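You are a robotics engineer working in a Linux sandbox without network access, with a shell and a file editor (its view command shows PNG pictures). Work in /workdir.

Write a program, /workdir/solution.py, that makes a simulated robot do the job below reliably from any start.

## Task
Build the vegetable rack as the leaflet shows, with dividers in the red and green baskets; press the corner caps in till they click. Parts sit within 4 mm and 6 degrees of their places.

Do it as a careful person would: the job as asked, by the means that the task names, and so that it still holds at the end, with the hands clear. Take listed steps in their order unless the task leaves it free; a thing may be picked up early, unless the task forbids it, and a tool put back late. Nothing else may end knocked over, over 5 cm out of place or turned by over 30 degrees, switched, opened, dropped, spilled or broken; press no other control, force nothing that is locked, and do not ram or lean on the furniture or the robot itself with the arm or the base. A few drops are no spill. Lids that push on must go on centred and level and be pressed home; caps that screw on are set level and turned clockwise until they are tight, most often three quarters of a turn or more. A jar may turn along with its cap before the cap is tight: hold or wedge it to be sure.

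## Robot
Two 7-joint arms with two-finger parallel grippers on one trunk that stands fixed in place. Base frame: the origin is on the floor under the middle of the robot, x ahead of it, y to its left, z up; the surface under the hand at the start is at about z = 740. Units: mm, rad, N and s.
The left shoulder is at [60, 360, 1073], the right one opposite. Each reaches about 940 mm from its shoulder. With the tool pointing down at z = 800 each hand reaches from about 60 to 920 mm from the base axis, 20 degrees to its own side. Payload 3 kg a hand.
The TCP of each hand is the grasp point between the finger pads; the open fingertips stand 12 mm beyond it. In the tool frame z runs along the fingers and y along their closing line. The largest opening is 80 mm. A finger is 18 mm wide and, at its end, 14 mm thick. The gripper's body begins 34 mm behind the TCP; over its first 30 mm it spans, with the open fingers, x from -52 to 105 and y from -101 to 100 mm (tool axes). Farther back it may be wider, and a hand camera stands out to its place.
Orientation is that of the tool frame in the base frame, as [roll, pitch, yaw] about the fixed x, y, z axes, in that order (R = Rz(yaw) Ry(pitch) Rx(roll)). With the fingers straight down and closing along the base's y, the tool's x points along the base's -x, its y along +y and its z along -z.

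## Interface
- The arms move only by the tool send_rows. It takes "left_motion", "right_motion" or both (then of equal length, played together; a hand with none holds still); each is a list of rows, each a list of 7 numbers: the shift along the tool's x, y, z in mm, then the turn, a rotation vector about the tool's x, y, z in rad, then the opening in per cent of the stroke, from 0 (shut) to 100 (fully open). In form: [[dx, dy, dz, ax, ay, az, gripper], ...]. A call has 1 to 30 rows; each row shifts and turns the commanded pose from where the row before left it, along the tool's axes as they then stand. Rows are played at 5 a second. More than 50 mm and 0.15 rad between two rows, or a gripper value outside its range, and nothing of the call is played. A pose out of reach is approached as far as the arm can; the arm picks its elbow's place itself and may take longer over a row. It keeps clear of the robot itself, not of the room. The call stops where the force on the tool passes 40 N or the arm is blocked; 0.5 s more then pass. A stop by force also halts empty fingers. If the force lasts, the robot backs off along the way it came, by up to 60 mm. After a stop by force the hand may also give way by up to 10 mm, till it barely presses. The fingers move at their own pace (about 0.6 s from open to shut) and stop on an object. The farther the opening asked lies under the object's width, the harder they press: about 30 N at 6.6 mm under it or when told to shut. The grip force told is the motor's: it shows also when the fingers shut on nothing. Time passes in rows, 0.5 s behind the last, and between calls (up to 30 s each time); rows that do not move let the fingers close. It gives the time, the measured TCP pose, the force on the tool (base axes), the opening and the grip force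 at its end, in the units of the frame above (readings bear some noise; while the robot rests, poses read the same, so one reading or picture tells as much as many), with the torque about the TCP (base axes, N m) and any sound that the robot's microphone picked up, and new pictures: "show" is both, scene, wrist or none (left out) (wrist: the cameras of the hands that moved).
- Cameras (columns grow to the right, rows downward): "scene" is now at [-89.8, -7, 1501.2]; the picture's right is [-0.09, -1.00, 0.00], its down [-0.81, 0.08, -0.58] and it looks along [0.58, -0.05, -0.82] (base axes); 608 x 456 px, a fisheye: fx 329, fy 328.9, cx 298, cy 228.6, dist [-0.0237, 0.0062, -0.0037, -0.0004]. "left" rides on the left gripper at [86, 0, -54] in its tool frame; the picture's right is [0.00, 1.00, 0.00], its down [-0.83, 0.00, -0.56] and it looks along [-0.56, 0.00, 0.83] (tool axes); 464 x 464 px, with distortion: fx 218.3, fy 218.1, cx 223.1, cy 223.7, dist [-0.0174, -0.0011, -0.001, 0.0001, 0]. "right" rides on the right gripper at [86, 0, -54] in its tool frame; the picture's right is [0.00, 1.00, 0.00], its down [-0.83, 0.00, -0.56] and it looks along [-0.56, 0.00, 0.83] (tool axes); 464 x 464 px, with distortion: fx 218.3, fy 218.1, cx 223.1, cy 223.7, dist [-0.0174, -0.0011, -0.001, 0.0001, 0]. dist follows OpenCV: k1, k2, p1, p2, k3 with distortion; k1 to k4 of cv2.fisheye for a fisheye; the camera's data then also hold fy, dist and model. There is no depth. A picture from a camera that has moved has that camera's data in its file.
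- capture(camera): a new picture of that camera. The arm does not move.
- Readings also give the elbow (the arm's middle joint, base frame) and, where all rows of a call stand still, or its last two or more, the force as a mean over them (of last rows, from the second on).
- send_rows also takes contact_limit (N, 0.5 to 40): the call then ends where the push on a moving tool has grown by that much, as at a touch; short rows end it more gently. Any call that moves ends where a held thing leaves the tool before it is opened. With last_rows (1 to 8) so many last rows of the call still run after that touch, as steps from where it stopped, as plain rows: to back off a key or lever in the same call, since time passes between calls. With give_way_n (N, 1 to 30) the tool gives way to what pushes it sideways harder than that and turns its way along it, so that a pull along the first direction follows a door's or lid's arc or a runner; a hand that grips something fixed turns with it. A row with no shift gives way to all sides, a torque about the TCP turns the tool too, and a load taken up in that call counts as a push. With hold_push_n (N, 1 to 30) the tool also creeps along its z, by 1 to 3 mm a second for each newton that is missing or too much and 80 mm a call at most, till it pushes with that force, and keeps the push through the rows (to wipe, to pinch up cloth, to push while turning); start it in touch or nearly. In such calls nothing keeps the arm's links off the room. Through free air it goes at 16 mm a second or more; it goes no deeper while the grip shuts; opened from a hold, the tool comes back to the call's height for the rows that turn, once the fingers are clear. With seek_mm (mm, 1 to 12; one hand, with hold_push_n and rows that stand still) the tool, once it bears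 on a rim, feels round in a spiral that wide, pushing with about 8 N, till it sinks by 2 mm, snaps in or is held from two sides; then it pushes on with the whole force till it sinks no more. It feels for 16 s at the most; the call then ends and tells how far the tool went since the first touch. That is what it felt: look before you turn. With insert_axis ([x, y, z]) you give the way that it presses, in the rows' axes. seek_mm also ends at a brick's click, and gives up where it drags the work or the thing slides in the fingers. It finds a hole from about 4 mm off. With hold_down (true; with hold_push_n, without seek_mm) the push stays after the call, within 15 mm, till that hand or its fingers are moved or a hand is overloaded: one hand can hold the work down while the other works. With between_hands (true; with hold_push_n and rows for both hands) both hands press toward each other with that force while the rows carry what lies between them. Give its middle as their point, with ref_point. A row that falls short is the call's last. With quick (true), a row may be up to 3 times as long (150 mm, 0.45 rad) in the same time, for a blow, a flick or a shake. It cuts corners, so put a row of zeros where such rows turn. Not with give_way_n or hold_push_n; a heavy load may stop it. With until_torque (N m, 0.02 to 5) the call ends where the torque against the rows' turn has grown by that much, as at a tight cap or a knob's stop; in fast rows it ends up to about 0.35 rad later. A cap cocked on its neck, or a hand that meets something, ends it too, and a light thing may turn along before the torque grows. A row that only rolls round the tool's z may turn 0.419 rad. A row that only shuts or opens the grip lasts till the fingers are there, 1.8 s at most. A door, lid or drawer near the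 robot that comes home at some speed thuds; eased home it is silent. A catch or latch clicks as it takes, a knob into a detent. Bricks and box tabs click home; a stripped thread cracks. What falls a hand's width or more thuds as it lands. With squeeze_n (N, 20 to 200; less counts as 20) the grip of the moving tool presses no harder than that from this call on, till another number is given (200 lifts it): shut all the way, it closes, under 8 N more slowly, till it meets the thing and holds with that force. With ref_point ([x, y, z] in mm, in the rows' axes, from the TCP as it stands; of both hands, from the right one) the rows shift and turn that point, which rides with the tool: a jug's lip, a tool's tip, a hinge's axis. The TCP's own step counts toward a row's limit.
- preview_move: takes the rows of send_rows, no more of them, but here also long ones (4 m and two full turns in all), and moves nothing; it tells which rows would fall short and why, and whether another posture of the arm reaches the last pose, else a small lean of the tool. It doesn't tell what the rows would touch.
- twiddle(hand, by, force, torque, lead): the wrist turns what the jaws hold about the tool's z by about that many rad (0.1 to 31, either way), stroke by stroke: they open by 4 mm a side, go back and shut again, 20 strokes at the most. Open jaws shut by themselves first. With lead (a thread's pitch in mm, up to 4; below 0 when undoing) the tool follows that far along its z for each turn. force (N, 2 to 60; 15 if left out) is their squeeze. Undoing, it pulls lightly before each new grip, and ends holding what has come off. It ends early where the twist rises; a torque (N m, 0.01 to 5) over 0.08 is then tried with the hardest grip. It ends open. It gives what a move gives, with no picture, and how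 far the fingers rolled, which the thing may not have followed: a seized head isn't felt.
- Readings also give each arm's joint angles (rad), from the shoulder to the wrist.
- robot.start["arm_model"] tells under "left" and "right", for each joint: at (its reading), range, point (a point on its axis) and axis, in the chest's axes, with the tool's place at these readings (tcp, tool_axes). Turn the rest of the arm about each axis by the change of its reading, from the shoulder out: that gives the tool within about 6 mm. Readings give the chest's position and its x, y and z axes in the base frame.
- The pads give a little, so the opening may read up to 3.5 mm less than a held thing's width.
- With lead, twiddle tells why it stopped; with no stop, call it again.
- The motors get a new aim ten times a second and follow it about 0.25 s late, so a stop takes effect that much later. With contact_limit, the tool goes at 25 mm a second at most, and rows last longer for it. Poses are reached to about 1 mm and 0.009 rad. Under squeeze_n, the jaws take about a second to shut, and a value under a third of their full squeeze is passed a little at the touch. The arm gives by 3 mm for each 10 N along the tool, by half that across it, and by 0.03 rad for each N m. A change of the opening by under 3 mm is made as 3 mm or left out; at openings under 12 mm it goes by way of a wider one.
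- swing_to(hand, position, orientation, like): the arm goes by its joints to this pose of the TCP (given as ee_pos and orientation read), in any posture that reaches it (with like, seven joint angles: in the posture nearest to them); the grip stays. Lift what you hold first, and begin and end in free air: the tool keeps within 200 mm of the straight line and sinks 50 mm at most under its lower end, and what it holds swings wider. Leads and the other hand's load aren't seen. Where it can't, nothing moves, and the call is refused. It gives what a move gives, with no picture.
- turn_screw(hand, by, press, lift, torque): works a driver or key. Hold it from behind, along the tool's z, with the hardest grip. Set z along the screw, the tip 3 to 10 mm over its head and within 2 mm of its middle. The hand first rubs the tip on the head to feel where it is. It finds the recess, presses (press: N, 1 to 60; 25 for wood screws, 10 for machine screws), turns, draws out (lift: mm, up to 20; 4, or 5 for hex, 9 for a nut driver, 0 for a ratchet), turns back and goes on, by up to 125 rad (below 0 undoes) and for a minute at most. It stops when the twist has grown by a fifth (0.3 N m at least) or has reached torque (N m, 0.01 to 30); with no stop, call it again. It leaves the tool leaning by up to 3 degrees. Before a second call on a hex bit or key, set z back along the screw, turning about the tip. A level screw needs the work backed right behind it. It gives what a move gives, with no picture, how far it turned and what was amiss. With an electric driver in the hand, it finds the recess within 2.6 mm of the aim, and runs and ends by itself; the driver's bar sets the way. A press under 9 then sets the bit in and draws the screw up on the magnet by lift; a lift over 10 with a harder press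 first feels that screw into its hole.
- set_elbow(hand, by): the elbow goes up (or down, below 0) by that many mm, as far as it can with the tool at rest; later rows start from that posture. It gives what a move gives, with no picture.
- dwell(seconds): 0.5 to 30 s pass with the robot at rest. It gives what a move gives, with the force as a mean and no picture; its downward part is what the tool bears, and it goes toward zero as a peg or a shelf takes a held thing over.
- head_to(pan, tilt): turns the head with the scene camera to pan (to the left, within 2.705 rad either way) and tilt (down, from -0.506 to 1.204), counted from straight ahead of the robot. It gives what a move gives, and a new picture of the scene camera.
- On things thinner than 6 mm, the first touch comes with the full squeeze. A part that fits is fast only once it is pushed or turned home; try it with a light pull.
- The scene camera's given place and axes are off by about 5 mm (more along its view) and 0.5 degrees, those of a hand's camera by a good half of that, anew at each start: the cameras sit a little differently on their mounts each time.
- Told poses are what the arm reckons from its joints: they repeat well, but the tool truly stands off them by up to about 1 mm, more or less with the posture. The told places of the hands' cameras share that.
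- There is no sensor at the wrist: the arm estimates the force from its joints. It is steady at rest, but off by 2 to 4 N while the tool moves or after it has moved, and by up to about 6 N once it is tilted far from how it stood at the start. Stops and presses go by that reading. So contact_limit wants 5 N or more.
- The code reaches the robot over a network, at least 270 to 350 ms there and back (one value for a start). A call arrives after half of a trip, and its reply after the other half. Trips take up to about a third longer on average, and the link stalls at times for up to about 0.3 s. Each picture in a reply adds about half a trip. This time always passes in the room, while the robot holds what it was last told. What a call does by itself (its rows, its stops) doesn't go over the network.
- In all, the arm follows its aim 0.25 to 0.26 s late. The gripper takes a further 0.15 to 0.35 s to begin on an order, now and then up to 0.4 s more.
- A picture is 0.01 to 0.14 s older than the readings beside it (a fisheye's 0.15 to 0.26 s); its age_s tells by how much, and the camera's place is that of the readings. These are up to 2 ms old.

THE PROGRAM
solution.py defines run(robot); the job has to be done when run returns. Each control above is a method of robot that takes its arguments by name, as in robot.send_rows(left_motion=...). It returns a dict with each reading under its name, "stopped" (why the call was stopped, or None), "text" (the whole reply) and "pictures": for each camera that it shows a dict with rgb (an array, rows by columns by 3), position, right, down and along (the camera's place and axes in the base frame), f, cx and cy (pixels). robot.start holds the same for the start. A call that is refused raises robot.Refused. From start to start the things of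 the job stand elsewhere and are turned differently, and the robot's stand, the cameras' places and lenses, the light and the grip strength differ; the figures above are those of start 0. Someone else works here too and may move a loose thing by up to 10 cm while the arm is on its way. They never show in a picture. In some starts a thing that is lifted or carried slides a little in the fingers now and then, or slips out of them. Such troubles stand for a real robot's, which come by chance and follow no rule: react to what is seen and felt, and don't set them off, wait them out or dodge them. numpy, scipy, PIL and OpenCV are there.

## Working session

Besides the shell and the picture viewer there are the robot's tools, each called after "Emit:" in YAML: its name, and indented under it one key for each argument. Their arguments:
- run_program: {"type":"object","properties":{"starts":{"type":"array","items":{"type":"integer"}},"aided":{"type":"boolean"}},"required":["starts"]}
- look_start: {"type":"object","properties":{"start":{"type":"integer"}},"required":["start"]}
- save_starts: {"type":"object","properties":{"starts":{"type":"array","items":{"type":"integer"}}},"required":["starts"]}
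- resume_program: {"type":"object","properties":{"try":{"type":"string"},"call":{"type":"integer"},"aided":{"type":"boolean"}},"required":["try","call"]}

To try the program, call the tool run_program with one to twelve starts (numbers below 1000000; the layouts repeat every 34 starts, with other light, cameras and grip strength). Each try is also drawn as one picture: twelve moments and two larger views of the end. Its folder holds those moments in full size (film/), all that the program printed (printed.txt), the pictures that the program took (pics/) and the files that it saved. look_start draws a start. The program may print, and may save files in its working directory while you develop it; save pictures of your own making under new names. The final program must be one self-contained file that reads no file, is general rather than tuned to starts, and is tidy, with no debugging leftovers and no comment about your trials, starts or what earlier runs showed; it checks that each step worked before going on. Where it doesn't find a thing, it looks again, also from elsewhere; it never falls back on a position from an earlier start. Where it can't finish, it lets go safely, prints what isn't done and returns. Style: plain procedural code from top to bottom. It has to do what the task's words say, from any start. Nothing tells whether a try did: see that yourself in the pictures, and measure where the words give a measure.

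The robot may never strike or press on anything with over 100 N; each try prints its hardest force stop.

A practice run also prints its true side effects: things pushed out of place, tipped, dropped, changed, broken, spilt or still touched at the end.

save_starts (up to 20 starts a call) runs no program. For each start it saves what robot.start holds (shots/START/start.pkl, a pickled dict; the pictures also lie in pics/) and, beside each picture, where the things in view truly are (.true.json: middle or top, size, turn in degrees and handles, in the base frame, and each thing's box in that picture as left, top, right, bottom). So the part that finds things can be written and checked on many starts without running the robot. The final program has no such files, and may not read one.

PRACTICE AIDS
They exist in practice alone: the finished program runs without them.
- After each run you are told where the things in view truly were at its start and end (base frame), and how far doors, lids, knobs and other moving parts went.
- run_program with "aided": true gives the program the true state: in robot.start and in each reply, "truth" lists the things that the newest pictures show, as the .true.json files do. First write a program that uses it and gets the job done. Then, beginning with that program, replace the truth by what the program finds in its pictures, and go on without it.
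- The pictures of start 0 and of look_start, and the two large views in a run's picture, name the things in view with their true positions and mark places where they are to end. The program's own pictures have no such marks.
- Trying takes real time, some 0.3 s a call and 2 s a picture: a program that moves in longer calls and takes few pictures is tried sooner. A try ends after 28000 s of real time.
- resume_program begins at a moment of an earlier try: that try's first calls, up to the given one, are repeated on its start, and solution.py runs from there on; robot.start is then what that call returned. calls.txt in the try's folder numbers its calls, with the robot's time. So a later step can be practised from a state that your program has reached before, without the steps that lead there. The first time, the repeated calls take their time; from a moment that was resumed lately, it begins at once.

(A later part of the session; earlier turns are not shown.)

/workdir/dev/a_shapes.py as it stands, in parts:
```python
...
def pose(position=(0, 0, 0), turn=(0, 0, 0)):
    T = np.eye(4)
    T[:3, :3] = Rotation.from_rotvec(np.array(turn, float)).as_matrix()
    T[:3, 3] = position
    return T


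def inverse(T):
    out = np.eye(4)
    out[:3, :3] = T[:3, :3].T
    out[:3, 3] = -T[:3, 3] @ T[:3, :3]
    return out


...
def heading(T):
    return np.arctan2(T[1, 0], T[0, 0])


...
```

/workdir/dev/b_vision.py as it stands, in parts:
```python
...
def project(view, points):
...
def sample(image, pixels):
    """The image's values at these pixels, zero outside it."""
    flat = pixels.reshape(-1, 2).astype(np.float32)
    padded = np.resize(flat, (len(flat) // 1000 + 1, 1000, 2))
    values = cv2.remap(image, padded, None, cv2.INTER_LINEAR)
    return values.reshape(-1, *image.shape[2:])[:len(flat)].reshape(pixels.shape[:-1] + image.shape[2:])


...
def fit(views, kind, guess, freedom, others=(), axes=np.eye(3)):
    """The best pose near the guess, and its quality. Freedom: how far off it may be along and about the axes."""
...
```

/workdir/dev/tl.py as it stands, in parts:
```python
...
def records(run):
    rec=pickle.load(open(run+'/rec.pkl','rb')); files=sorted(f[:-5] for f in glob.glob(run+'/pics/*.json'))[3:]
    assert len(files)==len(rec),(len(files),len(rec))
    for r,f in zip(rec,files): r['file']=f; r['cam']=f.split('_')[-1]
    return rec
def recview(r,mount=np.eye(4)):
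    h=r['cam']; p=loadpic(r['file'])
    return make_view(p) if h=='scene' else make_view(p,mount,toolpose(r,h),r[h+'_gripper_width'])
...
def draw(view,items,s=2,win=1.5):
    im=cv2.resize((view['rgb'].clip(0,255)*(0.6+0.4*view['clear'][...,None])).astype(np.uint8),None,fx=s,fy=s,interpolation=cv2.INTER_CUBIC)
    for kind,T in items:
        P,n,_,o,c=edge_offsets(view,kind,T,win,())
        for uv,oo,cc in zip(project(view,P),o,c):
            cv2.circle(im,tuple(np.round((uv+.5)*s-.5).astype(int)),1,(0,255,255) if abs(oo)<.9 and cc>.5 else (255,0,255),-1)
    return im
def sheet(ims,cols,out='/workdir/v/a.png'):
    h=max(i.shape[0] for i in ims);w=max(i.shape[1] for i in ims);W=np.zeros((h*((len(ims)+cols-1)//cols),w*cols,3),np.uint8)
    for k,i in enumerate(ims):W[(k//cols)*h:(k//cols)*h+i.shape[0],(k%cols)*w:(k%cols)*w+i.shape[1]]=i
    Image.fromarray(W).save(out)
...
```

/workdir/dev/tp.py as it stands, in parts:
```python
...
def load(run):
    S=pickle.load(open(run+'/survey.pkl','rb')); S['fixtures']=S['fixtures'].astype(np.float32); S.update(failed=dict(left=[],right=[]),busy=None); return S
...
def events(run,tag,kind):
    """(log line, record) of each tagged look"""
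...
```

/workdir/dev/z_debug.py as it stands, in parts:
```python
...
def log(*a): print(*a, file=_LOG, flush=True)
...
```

View /workdir/v/a.png

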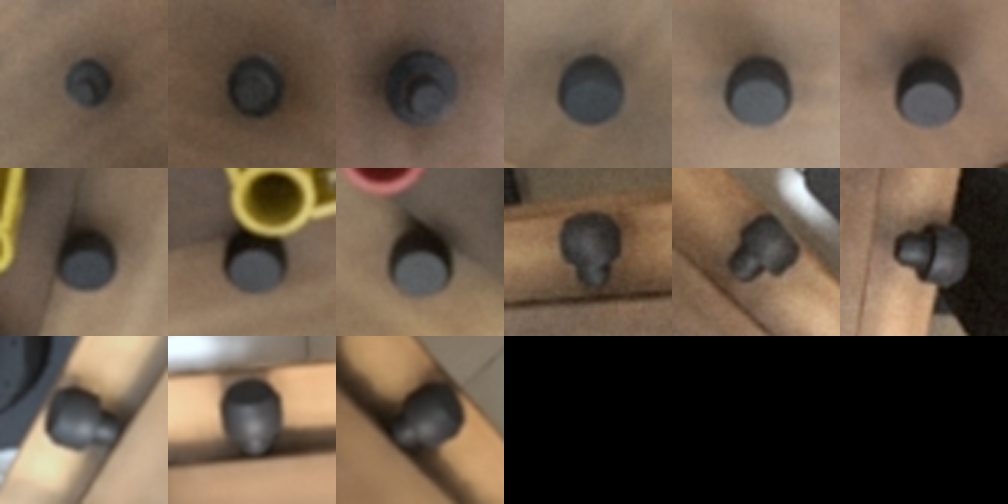

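```bash
cd /workdir/dev && cat > t25.py <<'E'
from tp import *
run='/workdir/runs/014_start51'; cell=load(run); print([p['pose'][:3,3].round(0) for p in cell['parts'] if p['kind']=='cap'])
ims=[]
for r in records(run):
    if r['cam']=='scene': continue
    v=recview(r,cell['mounts'][r['cam']]); P=np.array([[500.5,-218,770],[442,-274,765]]); u=project(v,P); ok=sample(v['clear'],u)>.9
    if ok.all():
        m=u.mean(0).astype(int); im=np.pad(v['rgb'].clip(0,255).astype(np.uint8),((70,70),(70,70),(0,0)))[m[1]:m[1]+140,m[0]:m[0]+140].copy()
        for k,c in enumerate(((0,255,255),(255,0,255))): cv2.circle(im,tuple((u[k]-m+70).astype(int)),16,c,1)
        cv2.putText(im,str(r['n']),(2,12),0,.45,(255,255,255)); ims.append(im)
sheet(ims[-27:],9)
E
python3 t25.py; grep -n "PLAN" ../runs/014_start51/log.txt | cut -c1-90 | tail -14; grep -c heard ../runs/014_start51/log.txt
```

```text
[array([ 501., -218.,  764.]), array([ 419., -356.,  764.]), array([398., 286., 764.]), array([253., 140., 752.])]
156:PLAN post left 3.8 [385.27 121.29 800.13] [462.26  72.44 840.  ] [-0.41  0.    0.   -0
174:PLAN yellow left 1.7 [520.09 245.66 801.84] [521.6  -29.23 920.  ] [-1.29 -0.   -0.   
191:PLAN post left 3.8 [315.24 121.   800.08] [578.26  74.51 950.  ] [-0.29 -0.    0.   -0
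209:PLAN post left 4.3 [315.38 185.4  800.12] [462.26  71.81 950.  ] [ 0.08 -0.01  0.15 -0
227:PLAN post right 4.6 [ 314.75 -178.38  800.14] [ 581.65 -132.02  950.  ] [ 0.1   0.01  
246:PLAN post right 5.0 [ 315.17 -243.33  800.16] [ 464.61 -132.45  950.  ] [-0.09 -0.03  
264:PLAN green right 1.5 [ 540.6  -389.5   801.91] [ 521.45  -27.95 1030.  ] [-1.78 -0.   
281:PLAN divider right 3.0 [ 350.06 -103.44  780.24] [ 522.01  -64.25 1012.  ] [ 0.72 -0. 
299:PLAN divider right 4.6 [350.68  46.28 780.17] [ 521.23    8.73 1012.  ] [ 0.95  0.    
317:PLAN cap right 2.2 [ 419.04 -355.6   763.88] [ 581.44 -129.93 1030.  ] [-0.51 -0.   -0
337:PLAN cap left 2.9 [397.6  286.43 764.08] [ 578.14   76.12 1030.  ] [-0.31 -0.    0.   
358:PLAN cap left 4.3 [253.47 140.01 752.26] [ 462.75   72.76 1030.  ] [ 0.06 -0.01  0.15 
378:PLAN cap right 4.4 [ 500.53 -218.12  764.17] [ 466.3  -133.01 1030.  ] [-1.    0.25 -0
390:PLAN cap left inf [ 443.95 -272.27  766.44] [ 466.3  -133.01 1030.  ] [-1.94  1.13 -0.
3
```

View /workdir/v/a.png

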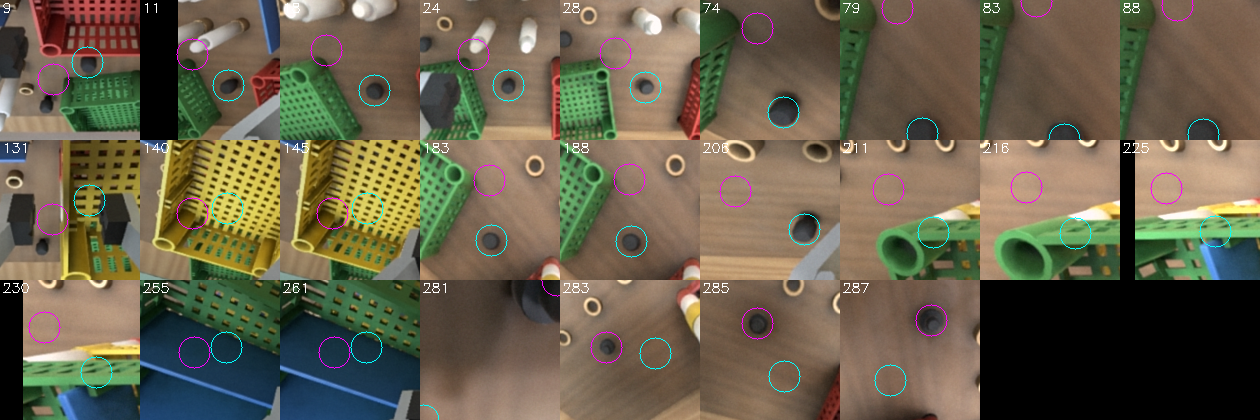

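```bash
cd /workdir/dev && for r in 51 52; do sed -n '112,131p' ../runs/014_start$r/log.txt | grep -v capture | cut -c1-135; done; grep -n -B3 "out of reach" ../runs/014_start37/log.txt | cut -c1-330; sed -n '319,323p' ../runs/014_start52/log.txt | cut -c1-200
```

```text
PLAN post right 3.5 [ 385.28 -178.02  800.46] [ 462.09 -131.96  840.  ] [-0.28  0.   -0.   -0.28  0.   -0.  ] [ 0.  0. 19.]
73 r 9  t 186.1 [384.7, -177.5, 874.5] [-3.142, 0.0, -2.361] F [1.7, 0.3, 1.2] w 44.2 q [-0.36 -0.17  0.94  2.81  0.31  0.45 -0.49]
PRE post 0.88 [-0.38 -0.59 -0.06] | err [-0.1   1.39  0.4 ] tilt 0/0
75 r 1  t 187.7 [385.3, -179.0, 855.8] [-3.142, 0.0, -2.353] F [1.3, -0.9, 1.5] w 44.2 q [-0.44 -0.07  0.98  2.81  0.15  0.37 -0.39]
76 r 8 9 t 190.1 [384.1, -178.4, 819.0] [-3.142, 0.0, -2.353] F [1.9, 0.1, 0.8] w 44.2 q [-0.44  0.16  0.84  2.79 -0.46  0.27  0.05]
77 r 1  t 191.5 [384.2, -178.7, 818.9] [3.14, 0.0, -2.353] F [2.1, -0.1, 0.7] w 21.3 q [-0.44  0.16  0.84  2.79 -0.46  0.27  0.05]
78 r 6  t 193.9 [462.7, -131.7, 905.5] [-3.142, -0.001, -2.356] F [0.5, -1.5, -0.9] w 21.3 q [-0.61  0.08  1.11  2.52 -0.13  0.59 -0.17
HELD post 0.73 [-0.08 -0.06 -0.28] [ 0.    0.01 -0.  ] | err [-0.22  1.3   0.78] tilt 1/1
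RACK red 0.83 [0.73 0.18 0.13] 0.005 
80 r 2  t 196.2 [463.2, -131.9, 887.5] [-3.142, 0.009, -2.34] F [1.0, -0.9, 1.5] w 21.3 q [-0.56  0.16  1.04  2.52 -0.26  0.55 -0.1 ]
81 r 10 8 t 198.2 [462.8, -132.0, 871.5] [3.142, 0.01, -2.342] F [1.8, -0.8, -0.4] w 21.3 q [-0.54  0.23  1.    2.52 -0.39  0.52 -0.01]
DOWN post (0, 0) True 12.8
82 r 1  t 199.2 [463.6, -132.5, 890.9] [3.142, 0.009, -2.342] F [0.7, -0.4, -1.4] w 21.3 q [-0.61  0.15  1.1   2.52 -0.26  0.55 -0.1 ]
HELD post 0.74 [-0.16  0.48 -0.22] [-0.    0.01 -0.  ] | err [-0.41  1.08  0.41] tilt 0/1
RACK red 0.84 [0.53 0.18 0.07] 0.001 
84 r 1  t 201.3 [463.5, -131.8, 888.9] [3.142, 0.009, -2.342] F [0.6, 0.0, 0.3] w 21.3 q [-0.6   0.16  1.08  2.52 -0.28  0.55 -0.09]
85 r 10 8 t 204.1 [463.6, -132.5, 859.1] [3.136, 0.016, -2.351] F [1.7, 0.2, 1.7] w 21.3 q [-0.48  0.27  0.93  2.52 -0.45  0.49  0.04] 
PLAN post right 3.5 [ 385.71 -181.11  800.2 ] [ 462.86 -134.57  840.  ] [-0.28 -0.    0.   -0.28 -0.    0.  ] [ 0.  0. 19.]
73 r 9  t 191.6 [385.6, -179.8, 874.8] [-3.14, -0.003, -2.367] F [0.3, 0.3, 1.2] w 44.2 q [-0.39 -0.17  0.97  2.81  0.32  0.46 -0.5 ]
PRE post 0.88 [0.22 0.55 0.02] | err [ 0.93 -0.56  0.22] tilt 0/0
75 r 1  t 193.3 [386.5, -180.1, 856.2] [3.14, 0.002, -2.347] F [1.6, 0.3, -0.2] w 44.2 q [-0.47 -0.07  1.02  2.81  0.17  0.37 -0.41]
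76 r 8 9 t 195.7 [385.3, -181.3, 818.4] [-3.141, 0.0, -2.358] F [-0.7, -0.7, 0.9] w 44.2 q [-0.46  0.17  0.84  2.79 -0.48  0.27  0.06]
77 r 1  t 197.2 [385.4, -181.5, 818.4] [-3.141, 0.0, -2.358] F [-0.2, -0.7, 1.0] w 21.3 q [-0.46  0.17  0.84  2.79 -0.48  0.27  0.06]
78 r 6  t 199.6 [463.6, -133.7, 905.0] [3.141, -0.003, -2.353] F [-2.3, -0.6, 0.8] w 21.3 q [-0.68  0.1   1.18  2.52 -0.16  0.6  -0.16]
HELD post 0.87 [-0.63 -0.41 -0.49] [-0.    0.02 -0.  ] | err [ 1.29 -0.57 -0.51] tilt 1/1
RACK red 0.89 [ 0.4  -0.15 -0.12] 0.001 
80 r 2  t 201.9 [462.1, -135.4, 888.7] [-3.14, 0.021, -2.356] F [0.6, -0.7, 0.6] w 21.3 q [-0.64  0.15  1.11  2.54 -0.27  0.53 -0.09]
81 r 10 8 t 204.1 [462.4, -135.5, 871.1] [-3.138, 0.021, -2.356] F [-0.5, -0.4, -1.7] w 21.3 q [-0.56  0.22  1.01  2.53 -0.39  0.5   0.
DOWN post (0, 0) True 12.6
82 r 1  t 205.3 [462.1, -134.9, 891.1] [-3.138, 0.021, -2.354] F [-0.8, 0.0, -0.5] w 21.3 q [-0.64  0.14  1.12  2.54 -0.25  0.53 -0.1 ]
HELD post 0.87 [-0.26 -0.13  0.28] [-0. -0.  0.] | err [ 0.44 -0.42 -0.67] tilt 0/1
RACK red 0.88 [-0.1   0.23 -0.12] 0.002 
84 r 1  t 207.5 [462.0, -134.9, 888.2] [-3.138, 0.021, -2.347] F [0.3, 1.0, -0.4] w 21.3 q [-0.63  0.15  1.1   2.54 -0.27  0.53 -0.09]
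85 r 10 8 t 210.4 [462.0, -135.5, 858.4] [-3.135, 0.016, -2.347] F [-0.1, -0.1, 2.0] w 21.3 q [-0.49  0.27  0.94  2.52 -0.47  0.48  0.0
427-322 l 1  t 759.6 [738.9, 398.7, 817.1] [-3.141, 0.452, 2.88] F [1.2, -0.7, 3.1] w 36.7 q [ 2.05 -1.2  -2.06  1.84 -1.55  0.61  0.49]
428-323 l 8 9 t 762.1 [738.7, 399.0, 780.4] [-3.14, 0.443, 2.881] F [0.3, -0.6, 0.6] w 36.7 q [ 2.09 -1.26 -2.11  1.8  -1.59  0.58  0.51]
429-324 l 1  t 763.4 [738.7, 398.9, 780.5] [-3.14, 0.443, 2.881] F [0.2, -0.6, 0.5] w 23.6 q [ 2.09 -1.26 -2.11  1.8  -1.59  0.58  0.51]
430:325 l 17  t 767.9 [871.0, 130.8, 1086.4] [3.134, 0.45, 2.375] F [1.3, -1.2, 1.1] w 23.6 q [ 2.86 -1.28 -1.63  0.83 -1.23  1.28 -0.21] left hand out of reach, approached as far as the arm can: row 17 (row 17: joint 1 at its end (1 is at the shoulder); short by 9.0 mm and 0.017 rad)
431:HITCH the left arm stopped: out of reach
232 capture right taken
HOME divider 0.87 [ 0.06  0.09 -0.09] [-0.  0.  0.] 0.88 | err [ 0.45 -0.57 -0.1 ] tilt 0/0
PLAN cap right 3.6 [316.16 294.43 763.84] [ 581.37 -134.12 1030.  ] [-0.37  0.   -0.   -0.39 -0.    0.  ] [-0. -0. 14.]
PREVIEW 10 right hand would fall short: row 8, 9 (row 8: the arm would meet the other arm; short by 17.0 mm and 0.07 rad; another posture of the arm reaches the last pose)
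PLAN cap right 3.7 [ 341.44 -408.16  763.81] [ 581.37 -134.12 1030.  ] [-0.17 -0.05  0.3  -0.13 -0.04  0.3 ] [ 0.59  0.   16.12]
```

```bash
cd /workdir/dev && cat > t26.py <<'E'
from tp import *
run='/workdir/runs/014_start49'; cell=load(run); l,r=events(run,'HELD','divider')[0]; v=recview(r,cell['mounts'][r['cam']])
G=pose(v['tool'][:3,3]-7*Z,heading(v['tool'])*Z)
T,q=fit([v],'divider',G,[2,2,2,.02,.03,.02],(),v['tool'][:3,:3]); print(q,(inverse(v['tool'])@T)[:3,3],cell['mounts'][r['cam']][:3,3])
ims=[draw(v,[('divider',T)],3)[300:1000,500:850]]
run='/workdir/runs/014_start51'; cell=load(run); E=events(run,'HELD','post')
for l,r in E[1:3]:
    v=recview(r,cell['mounts'][r['cam']]); ims.append(v['rgb'].clip(0,255).astype(np.uint8))
sheet(ims,3)
E
python3 t26.py
```

```text
0.41081690404266263 [-0.3  -0.28  6.8 ] [ 0.33 -0.75 -1.19]
```

View /workdir/v/a.png

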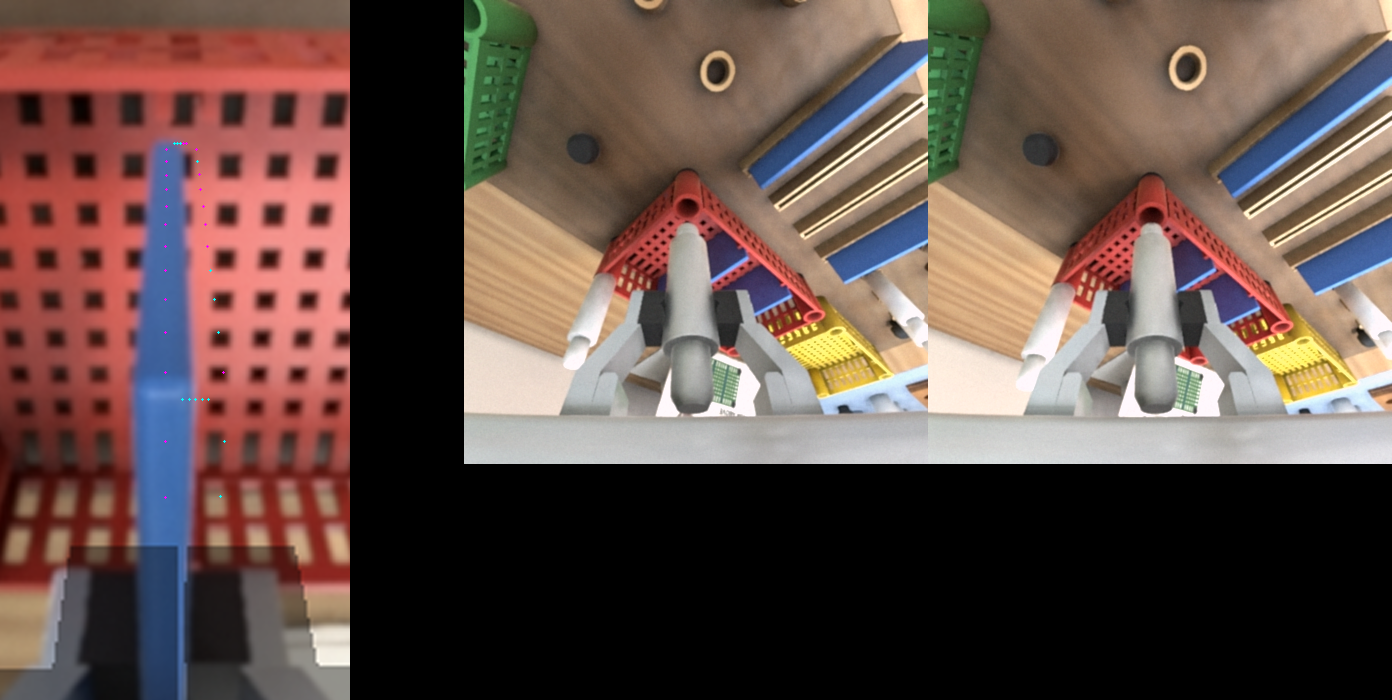

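```bash
cd /workdir/dev && python3 - <<'E'
import re,glob,numpy as np
np.set_printoptions(precision=2,suppress=True,linewidth=170)
for run in sorted(glob.glob('/workdir/runs/01[24]_*')):
    last={}; k=0
    for l in open(run+'/log.txt'):
        m=re.match(r'(\d+) ([lr]) .*? t \S+ (\[.*?\]) (\[.*?\]).* q \[(.*?)\]',l)
        if not m: continue
        q=np.array(m[5].split(),float); h=m[2]; bad=abs(q[2])>1.57
        if h in last and bad!=last[h][0] and k<4: k+=1; print(run[-11:],m[1],h,last[h][2],last[h][1][:4],'->',m[3],q[:4])
        last[h]=(bad,q,m[3])
E
grep -h " 2  t" ../runs/014_start49/log.txt | grep "6[67][09]\.[0-9], 115" | cut -c1-170 | head -5; sed -n 395,426p ../runs/014_start37/log.txt | grep -v "capture\| 1  t" | cut -c1-170
```

```text
012_start52 96 r [551.1, 23.7, 853.5] [-0.25  0.9   1.04  1.87] -> [346.3, -661.2, 1136.9] [-2.63  0.97  2.18  2.29]
012_start52 132 r [329.2, -669.6, 1151.1] [-2.61  1.07  2.2   2.27] -> [518.8, -13.2, 919.4] [-0.41  0.61  1.13  2.07]
012_start52 142 r [549.9, 21.2, 853.7] [-0.37  1.11  1.24  1.87] -> [347.8, -659.1, 1140.2] [-2.62  0.98  2.19  2.29]
012_start52 144 l [331.5, 671.6, 1148.8] [ 0.33 -0.85 -0.89  2.29] -> [532.5, 77.3, 925.5] [ 2.48 -0.62 -1.89  2.16]
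012_start65 107 l [384.1, 286.0, 824.2] [-1.02  0.    1.24  2.93] -> [464.3, 174.7, 895.5] [-1.21 -0.19  1.68  2.57]
012_start65 112 l [462.8, 173.5, 864.4] [-1.47 -0.28  1.98  2.56] -> [462.7, 174.2, 904.1] [-1.06 -0.15  1.53  2.58]
012_start65 165 l [315.5, -78.8, 824.3] [0.1  0.55 0.87 2.32] -> [462.3, 174.9, 1005.4] [-1.56  0.52  2.02  2.48]
012_start65 186 l [580.7, -31.9, 1014.2] [-1.82 -0.76  2.21  1.38] -> [331.2, 669.6, 1153.0] [-1.71 -0.64  0.69  2.31]
014_start37 283 l [328.1, 667.7, 1150.6] [ 0.2  -0.76 -0.81  2.31] -> [638.9, 374.2, 814.5] [ 2.3  -0.68 -2.38  2.14]
014_start37 300 l [762.6, 122.7, 1081.6] [ 2.85 -0.83 -2.08  1.21] -> [329.9, 669.7, 1149.2] [ 0.48 -1.01 -0.94  2.28]
014_start37 320 l [329.9, 669.7, 1149.2] [ 0.48 -1.01 -0.94  2.28] -> [739.1, 397.3, 815.6] [ 2.05 -1.21 -2.06  1.84]
014_start37 363 l [877.4, 122.3, 1083.0] [ 2.77 -1.23 -1.72  1.09] -> [424.7, 662.4, 1141.7] [ 0.75 -0.93 -1.07  2.18]
014_start48 120 l [365.6, 170.0, 819.0] [-0.55  0.16  0.97  2.82] -> [512.7, -83.6, 905.4] [-1.6  -0.66  2.28  1.85]
014_start48 141 l [635.8, 18.6, 941.5] [-1.88 -0.71  2.26  1.68] -> [330.0, 668.2, 1153.9] [-1.84 -0.72  0.77  2.31]
014_start48 185 l [330.0, 668.2, 1153.9] [-1.84 -0.72  0.77  2.31] -> [571.1, 62.6, 1060.3] [-1.42 -0.49  1.78  1.89]
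014_start48 187 l [571.1, 62.6, 1060.3] [-1.42 -0.49  1.78  1.89] -> [532.7, 43.2, 1060.0] [-1.2  -0.67  1.56  1.97]
014_start50 141 l [315.3, 170.1, 854.7] [-0.4  -0.28  1.18  2.87] -> [315.2, 171.2, 819.1] [-1.06 -0.06  1.74  2.88]
014_start50 150 l [577.5, 123.0, 1014.0] [-1.63 -0.43  1.97  1.94] -> [332.7, 671.5, 1151.0] [-1.6  -0.57  0.62  2.31]
014_start50 224 l [332.7, 671.5, 1151.0] [-1.6  -0.57  0.62  2.31] -> [349.6, 95.1, 851.0] [-0.75 -0.9   1.68  2.63]
014_start50 229 l [349.7, 95.2, 786.6] [-0.92 -0.93  1.93  2.58] -> [521.1, 59.0, 1093.0] [-1.12 -0.69  1.43  1.98]
014_start51 166 r [315.5, -178.9, 855.0] [-0.5  -0.36  1.27  2.86] -> [315.5, -178.5, 819.8] [-0.93 -0.17  1.67  2.87]
014_start51 168 r [315.3, -179.0, 819.6] [-0.93 -0.17  1.67  2.87] -> [581.8, -131.4, 1015.8] [-0.57  0.39  1.11  1.92]
014_start51 205 r [587.5, -28.1, 1052.2] [-0.36  0.46  1.08  1.77] -> [349.3, -104.0, 851.6] [-0.81 -0.38  1.7   2.71]
014_start51 210 r [350.3, -104.6, 787.0] [-1.26 -0.5   2.21  2.63] -> [520.7, -63.7, 1093.3] [-0.93 -0.17  1.45  2.03]
014_start52 166 r [316.1, -180.2, 854.7] [-0.51 -0.37  1.28  2.87] -> [315.5, -181.0, 819.1] [-0.92 -0.18  1.67  2.88]
014_start52 168 r [315.5, -180.8, 819.1] [-0.93 -0.18  1.67  2.87] -> [580.2, -134.1, 1016.2] [-0.6   0.39  1.13  1.93]
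014_start52 207 r [586.0, -30.2, 1051.2] [-0.43  0.51  1.16  1.78] -> [351.0, -104.6, 850.2] [-0.81 -0.49  1.71  2.69]
014_start52 212 r [351.3, -105.7, 787.3] [-1.16 -0.58  2.12  2.62] -> [522.2, -66.8, 1092.4] [-1.01 -0.31  1.47  2.02]
014_start54 244 l [332.2, 669.6, 1152.0] [-1.38 -0.52  0.44  2.33] -> [400.6, 95.0, 851.2] [-1.07 -0.5   1.86  2.56]
014_start54 264 l [365.6, 235.4, 782.2] [-1.7  -0.34  2.28  2.76] -> [627.6, 119.9, 1084.6] [-0.48  0.53  1.13  1.6 ]
014_start54 279 l [348.2, -343.9, 777.3] [0.69 1.3  0.87 1.1 ] -> [511.5, 121.0, 1083.0] [-1.11  0.72  1.84  2.12]
014_start54 289 l [510.9, 121.3, 1091.7] [-1.13  0.73  1.86  2.12] -> [335.1, 283.6, 815.0] [-1.33  0.37  1.45  2.83]
014_start64 250 r [511.1, -225.1, 779.5] [-0.56  0.55  0.66  2.46] -> [514.3, -132.3, 1085.7] [-1.33  0.48  1.88  2.16]
HOME cap 0.68 [ 0.17 -0.12 -0.4 ] [0. 0. 0.] 0.87 | err [ 0.35  0.46 -0.91] tilt 0/0
PLAN cap left 7.2 [739.35 397.95 763.78] [ 878.13  124.19 1029.98] [-0.32 -0.14 -0.43 -0.23 -0.1  -0.44] [-0.84  0.23 16.72]
PREVIEW 17 left hand would fall short: row 16 (row 16: joint 1 at its end (1 is at the shoulder); short by 6.0 mm and 0.0 rad; another posture of the arm reaches the last
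PLAN cap left 9.0 [739.35 397.95 763.78] [ 878.13  124.19 1029.98] [-0.84  0.34  0.3  -2.85  0.13 -0.43] [ 0.62 -0.62 16.72]
PREVIEW 20 left hand would fall short: row 18, 19, 20 (row 18: joint 1 at its end (1 is at the shoulder); short by 23.0 mm and 0.157 rad; another posture of the arm reach
PLAN cap right 11.1 [ 645.16 -273.94  764.04] [ 881.28  -81.78 1029.99] [-0.38 -0.22  0.56 -2.83 -0.18 -0.57] [ 0.98  0.56 16.99]
300 l 27  t 714.8 [329.9, 669.7, 1149.2] [3.141, 0.009, -2.641] F [-1.0, -0.7, 3.8] w 36.7 q [ 0.48 -1.01 -0.94  2.28 -0.75  1.6   0.33]
303 r 21  t 720.9 [645.7, -272.8, 815.6] [-3.141, -0.601, -2.621] F [1.0, -1.8, 0.1] w 36.7 q [-0.09  0.86  0.38  1.46 -0.43  1.48 -0.09]
PRE cap 0.73 [ 0.58  1.   -0.01] | err [-116.25 -394.94 -266.47] tilt 0/0
306 r 8 9 t 725.0 [647.1, -272.1, 781.4] [-3.141, -0.601, -2.623] F [2.5, -0.2, -0.2] w 36.7 q [-0.07  0.93  0.36  1.44 -0.45  1.44 -0.08]
308 r 27  t 732.9 [878.7, -82.3, 1087.8] [-3.14, -0.607, 0.011] F [0.7, -1.6, -0.1] w 23.1 q [-0.02  0.94  0.73  0.96 -0.96  0.92 -2.44]
HELD cap 0.81 [-1.31  0.88 -0.18] [ 0.   -0.07  0.  ] | err [ 116.88 -205.16   39.72] tilt 4/0
RACK green 0.82 [-3.43 -1.61 -0.15] -0.008 | err [-1.72 -0.3  -0.16] tilt 0/0
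310 r 2  t 735.1 [876.6, -83.0, 1071.8] [3.141, -0.669, 0.009] F [2.8, -1.4, -0.5] w 23.1 q [-0.05  0.9   0.7   1.08 -1.02  0.8  -2.34]
311 r 9 8 t 737.9 [875.0, -82.7, 1047.1] [-3.139, -0.67, 0.007] F [2.4, -0.6, 0.6] w 23.1 q [-0.07  0.93  0.71  1.11 -1.08  0.77 -2.29] heard: snap stopped in row 9 (righ
DOWN cap (0, 0) True -0.4
312 r 3 18 t 739.4 [875.0, -82.8, 1046.9] [-3.14, -0.682, 0.007] F [2.4, -1.1, 12.4] w 23.1 q [-0.07  0.92  0.71  1.12 -1.09  0.75 -2.28]
PUSH -0.6 3
HOME cap 0.82 [ 0.01  0.11 -0.33] [ 0. -0.  0.] 0.7 | err [ 114.93 -205.98   -0.84] tilt 0/0
PLAN cap left 11.4 [739.35 397.95 763.78] [ 875.57  122.1  1029.98] [-0.32 -0.14 -0.43 -0.5  -0.21 -0.4 ] [-0.84  0.23 16.72]
316 r 30  t 750.0 [428.2, -660.2, 1142.4] [-3.058, 0.051, -3.117] F [0.9, -0.7, -1.4] w 37.1 q [-1.15 -0.35  0.43  2.25  0.13  1.12 -0.81]
317 r 5  t 752.0 [330.2, -669.6, 1152.5] [-3.138, 0.002, 2.641] F [1.7, -0.2, 0.3] w 37.1 q [-1.28 -0.5   0.36  2.33  0.17  1.29 -0.51]
320 l 20  t 757.9 [739.1, 397.3, 815.6] [-3.141, 0.452, 2.88] F [0.4, -0.1, 1.8] w 36.7 q [ 2.05 -1.21 -2.06  1.84 -1.55  0.61  0.5 ]
PRE cap 0.88 [0.67 0.47 0.05] | err [1.02 0.41 0.33] tilt 0/0
```

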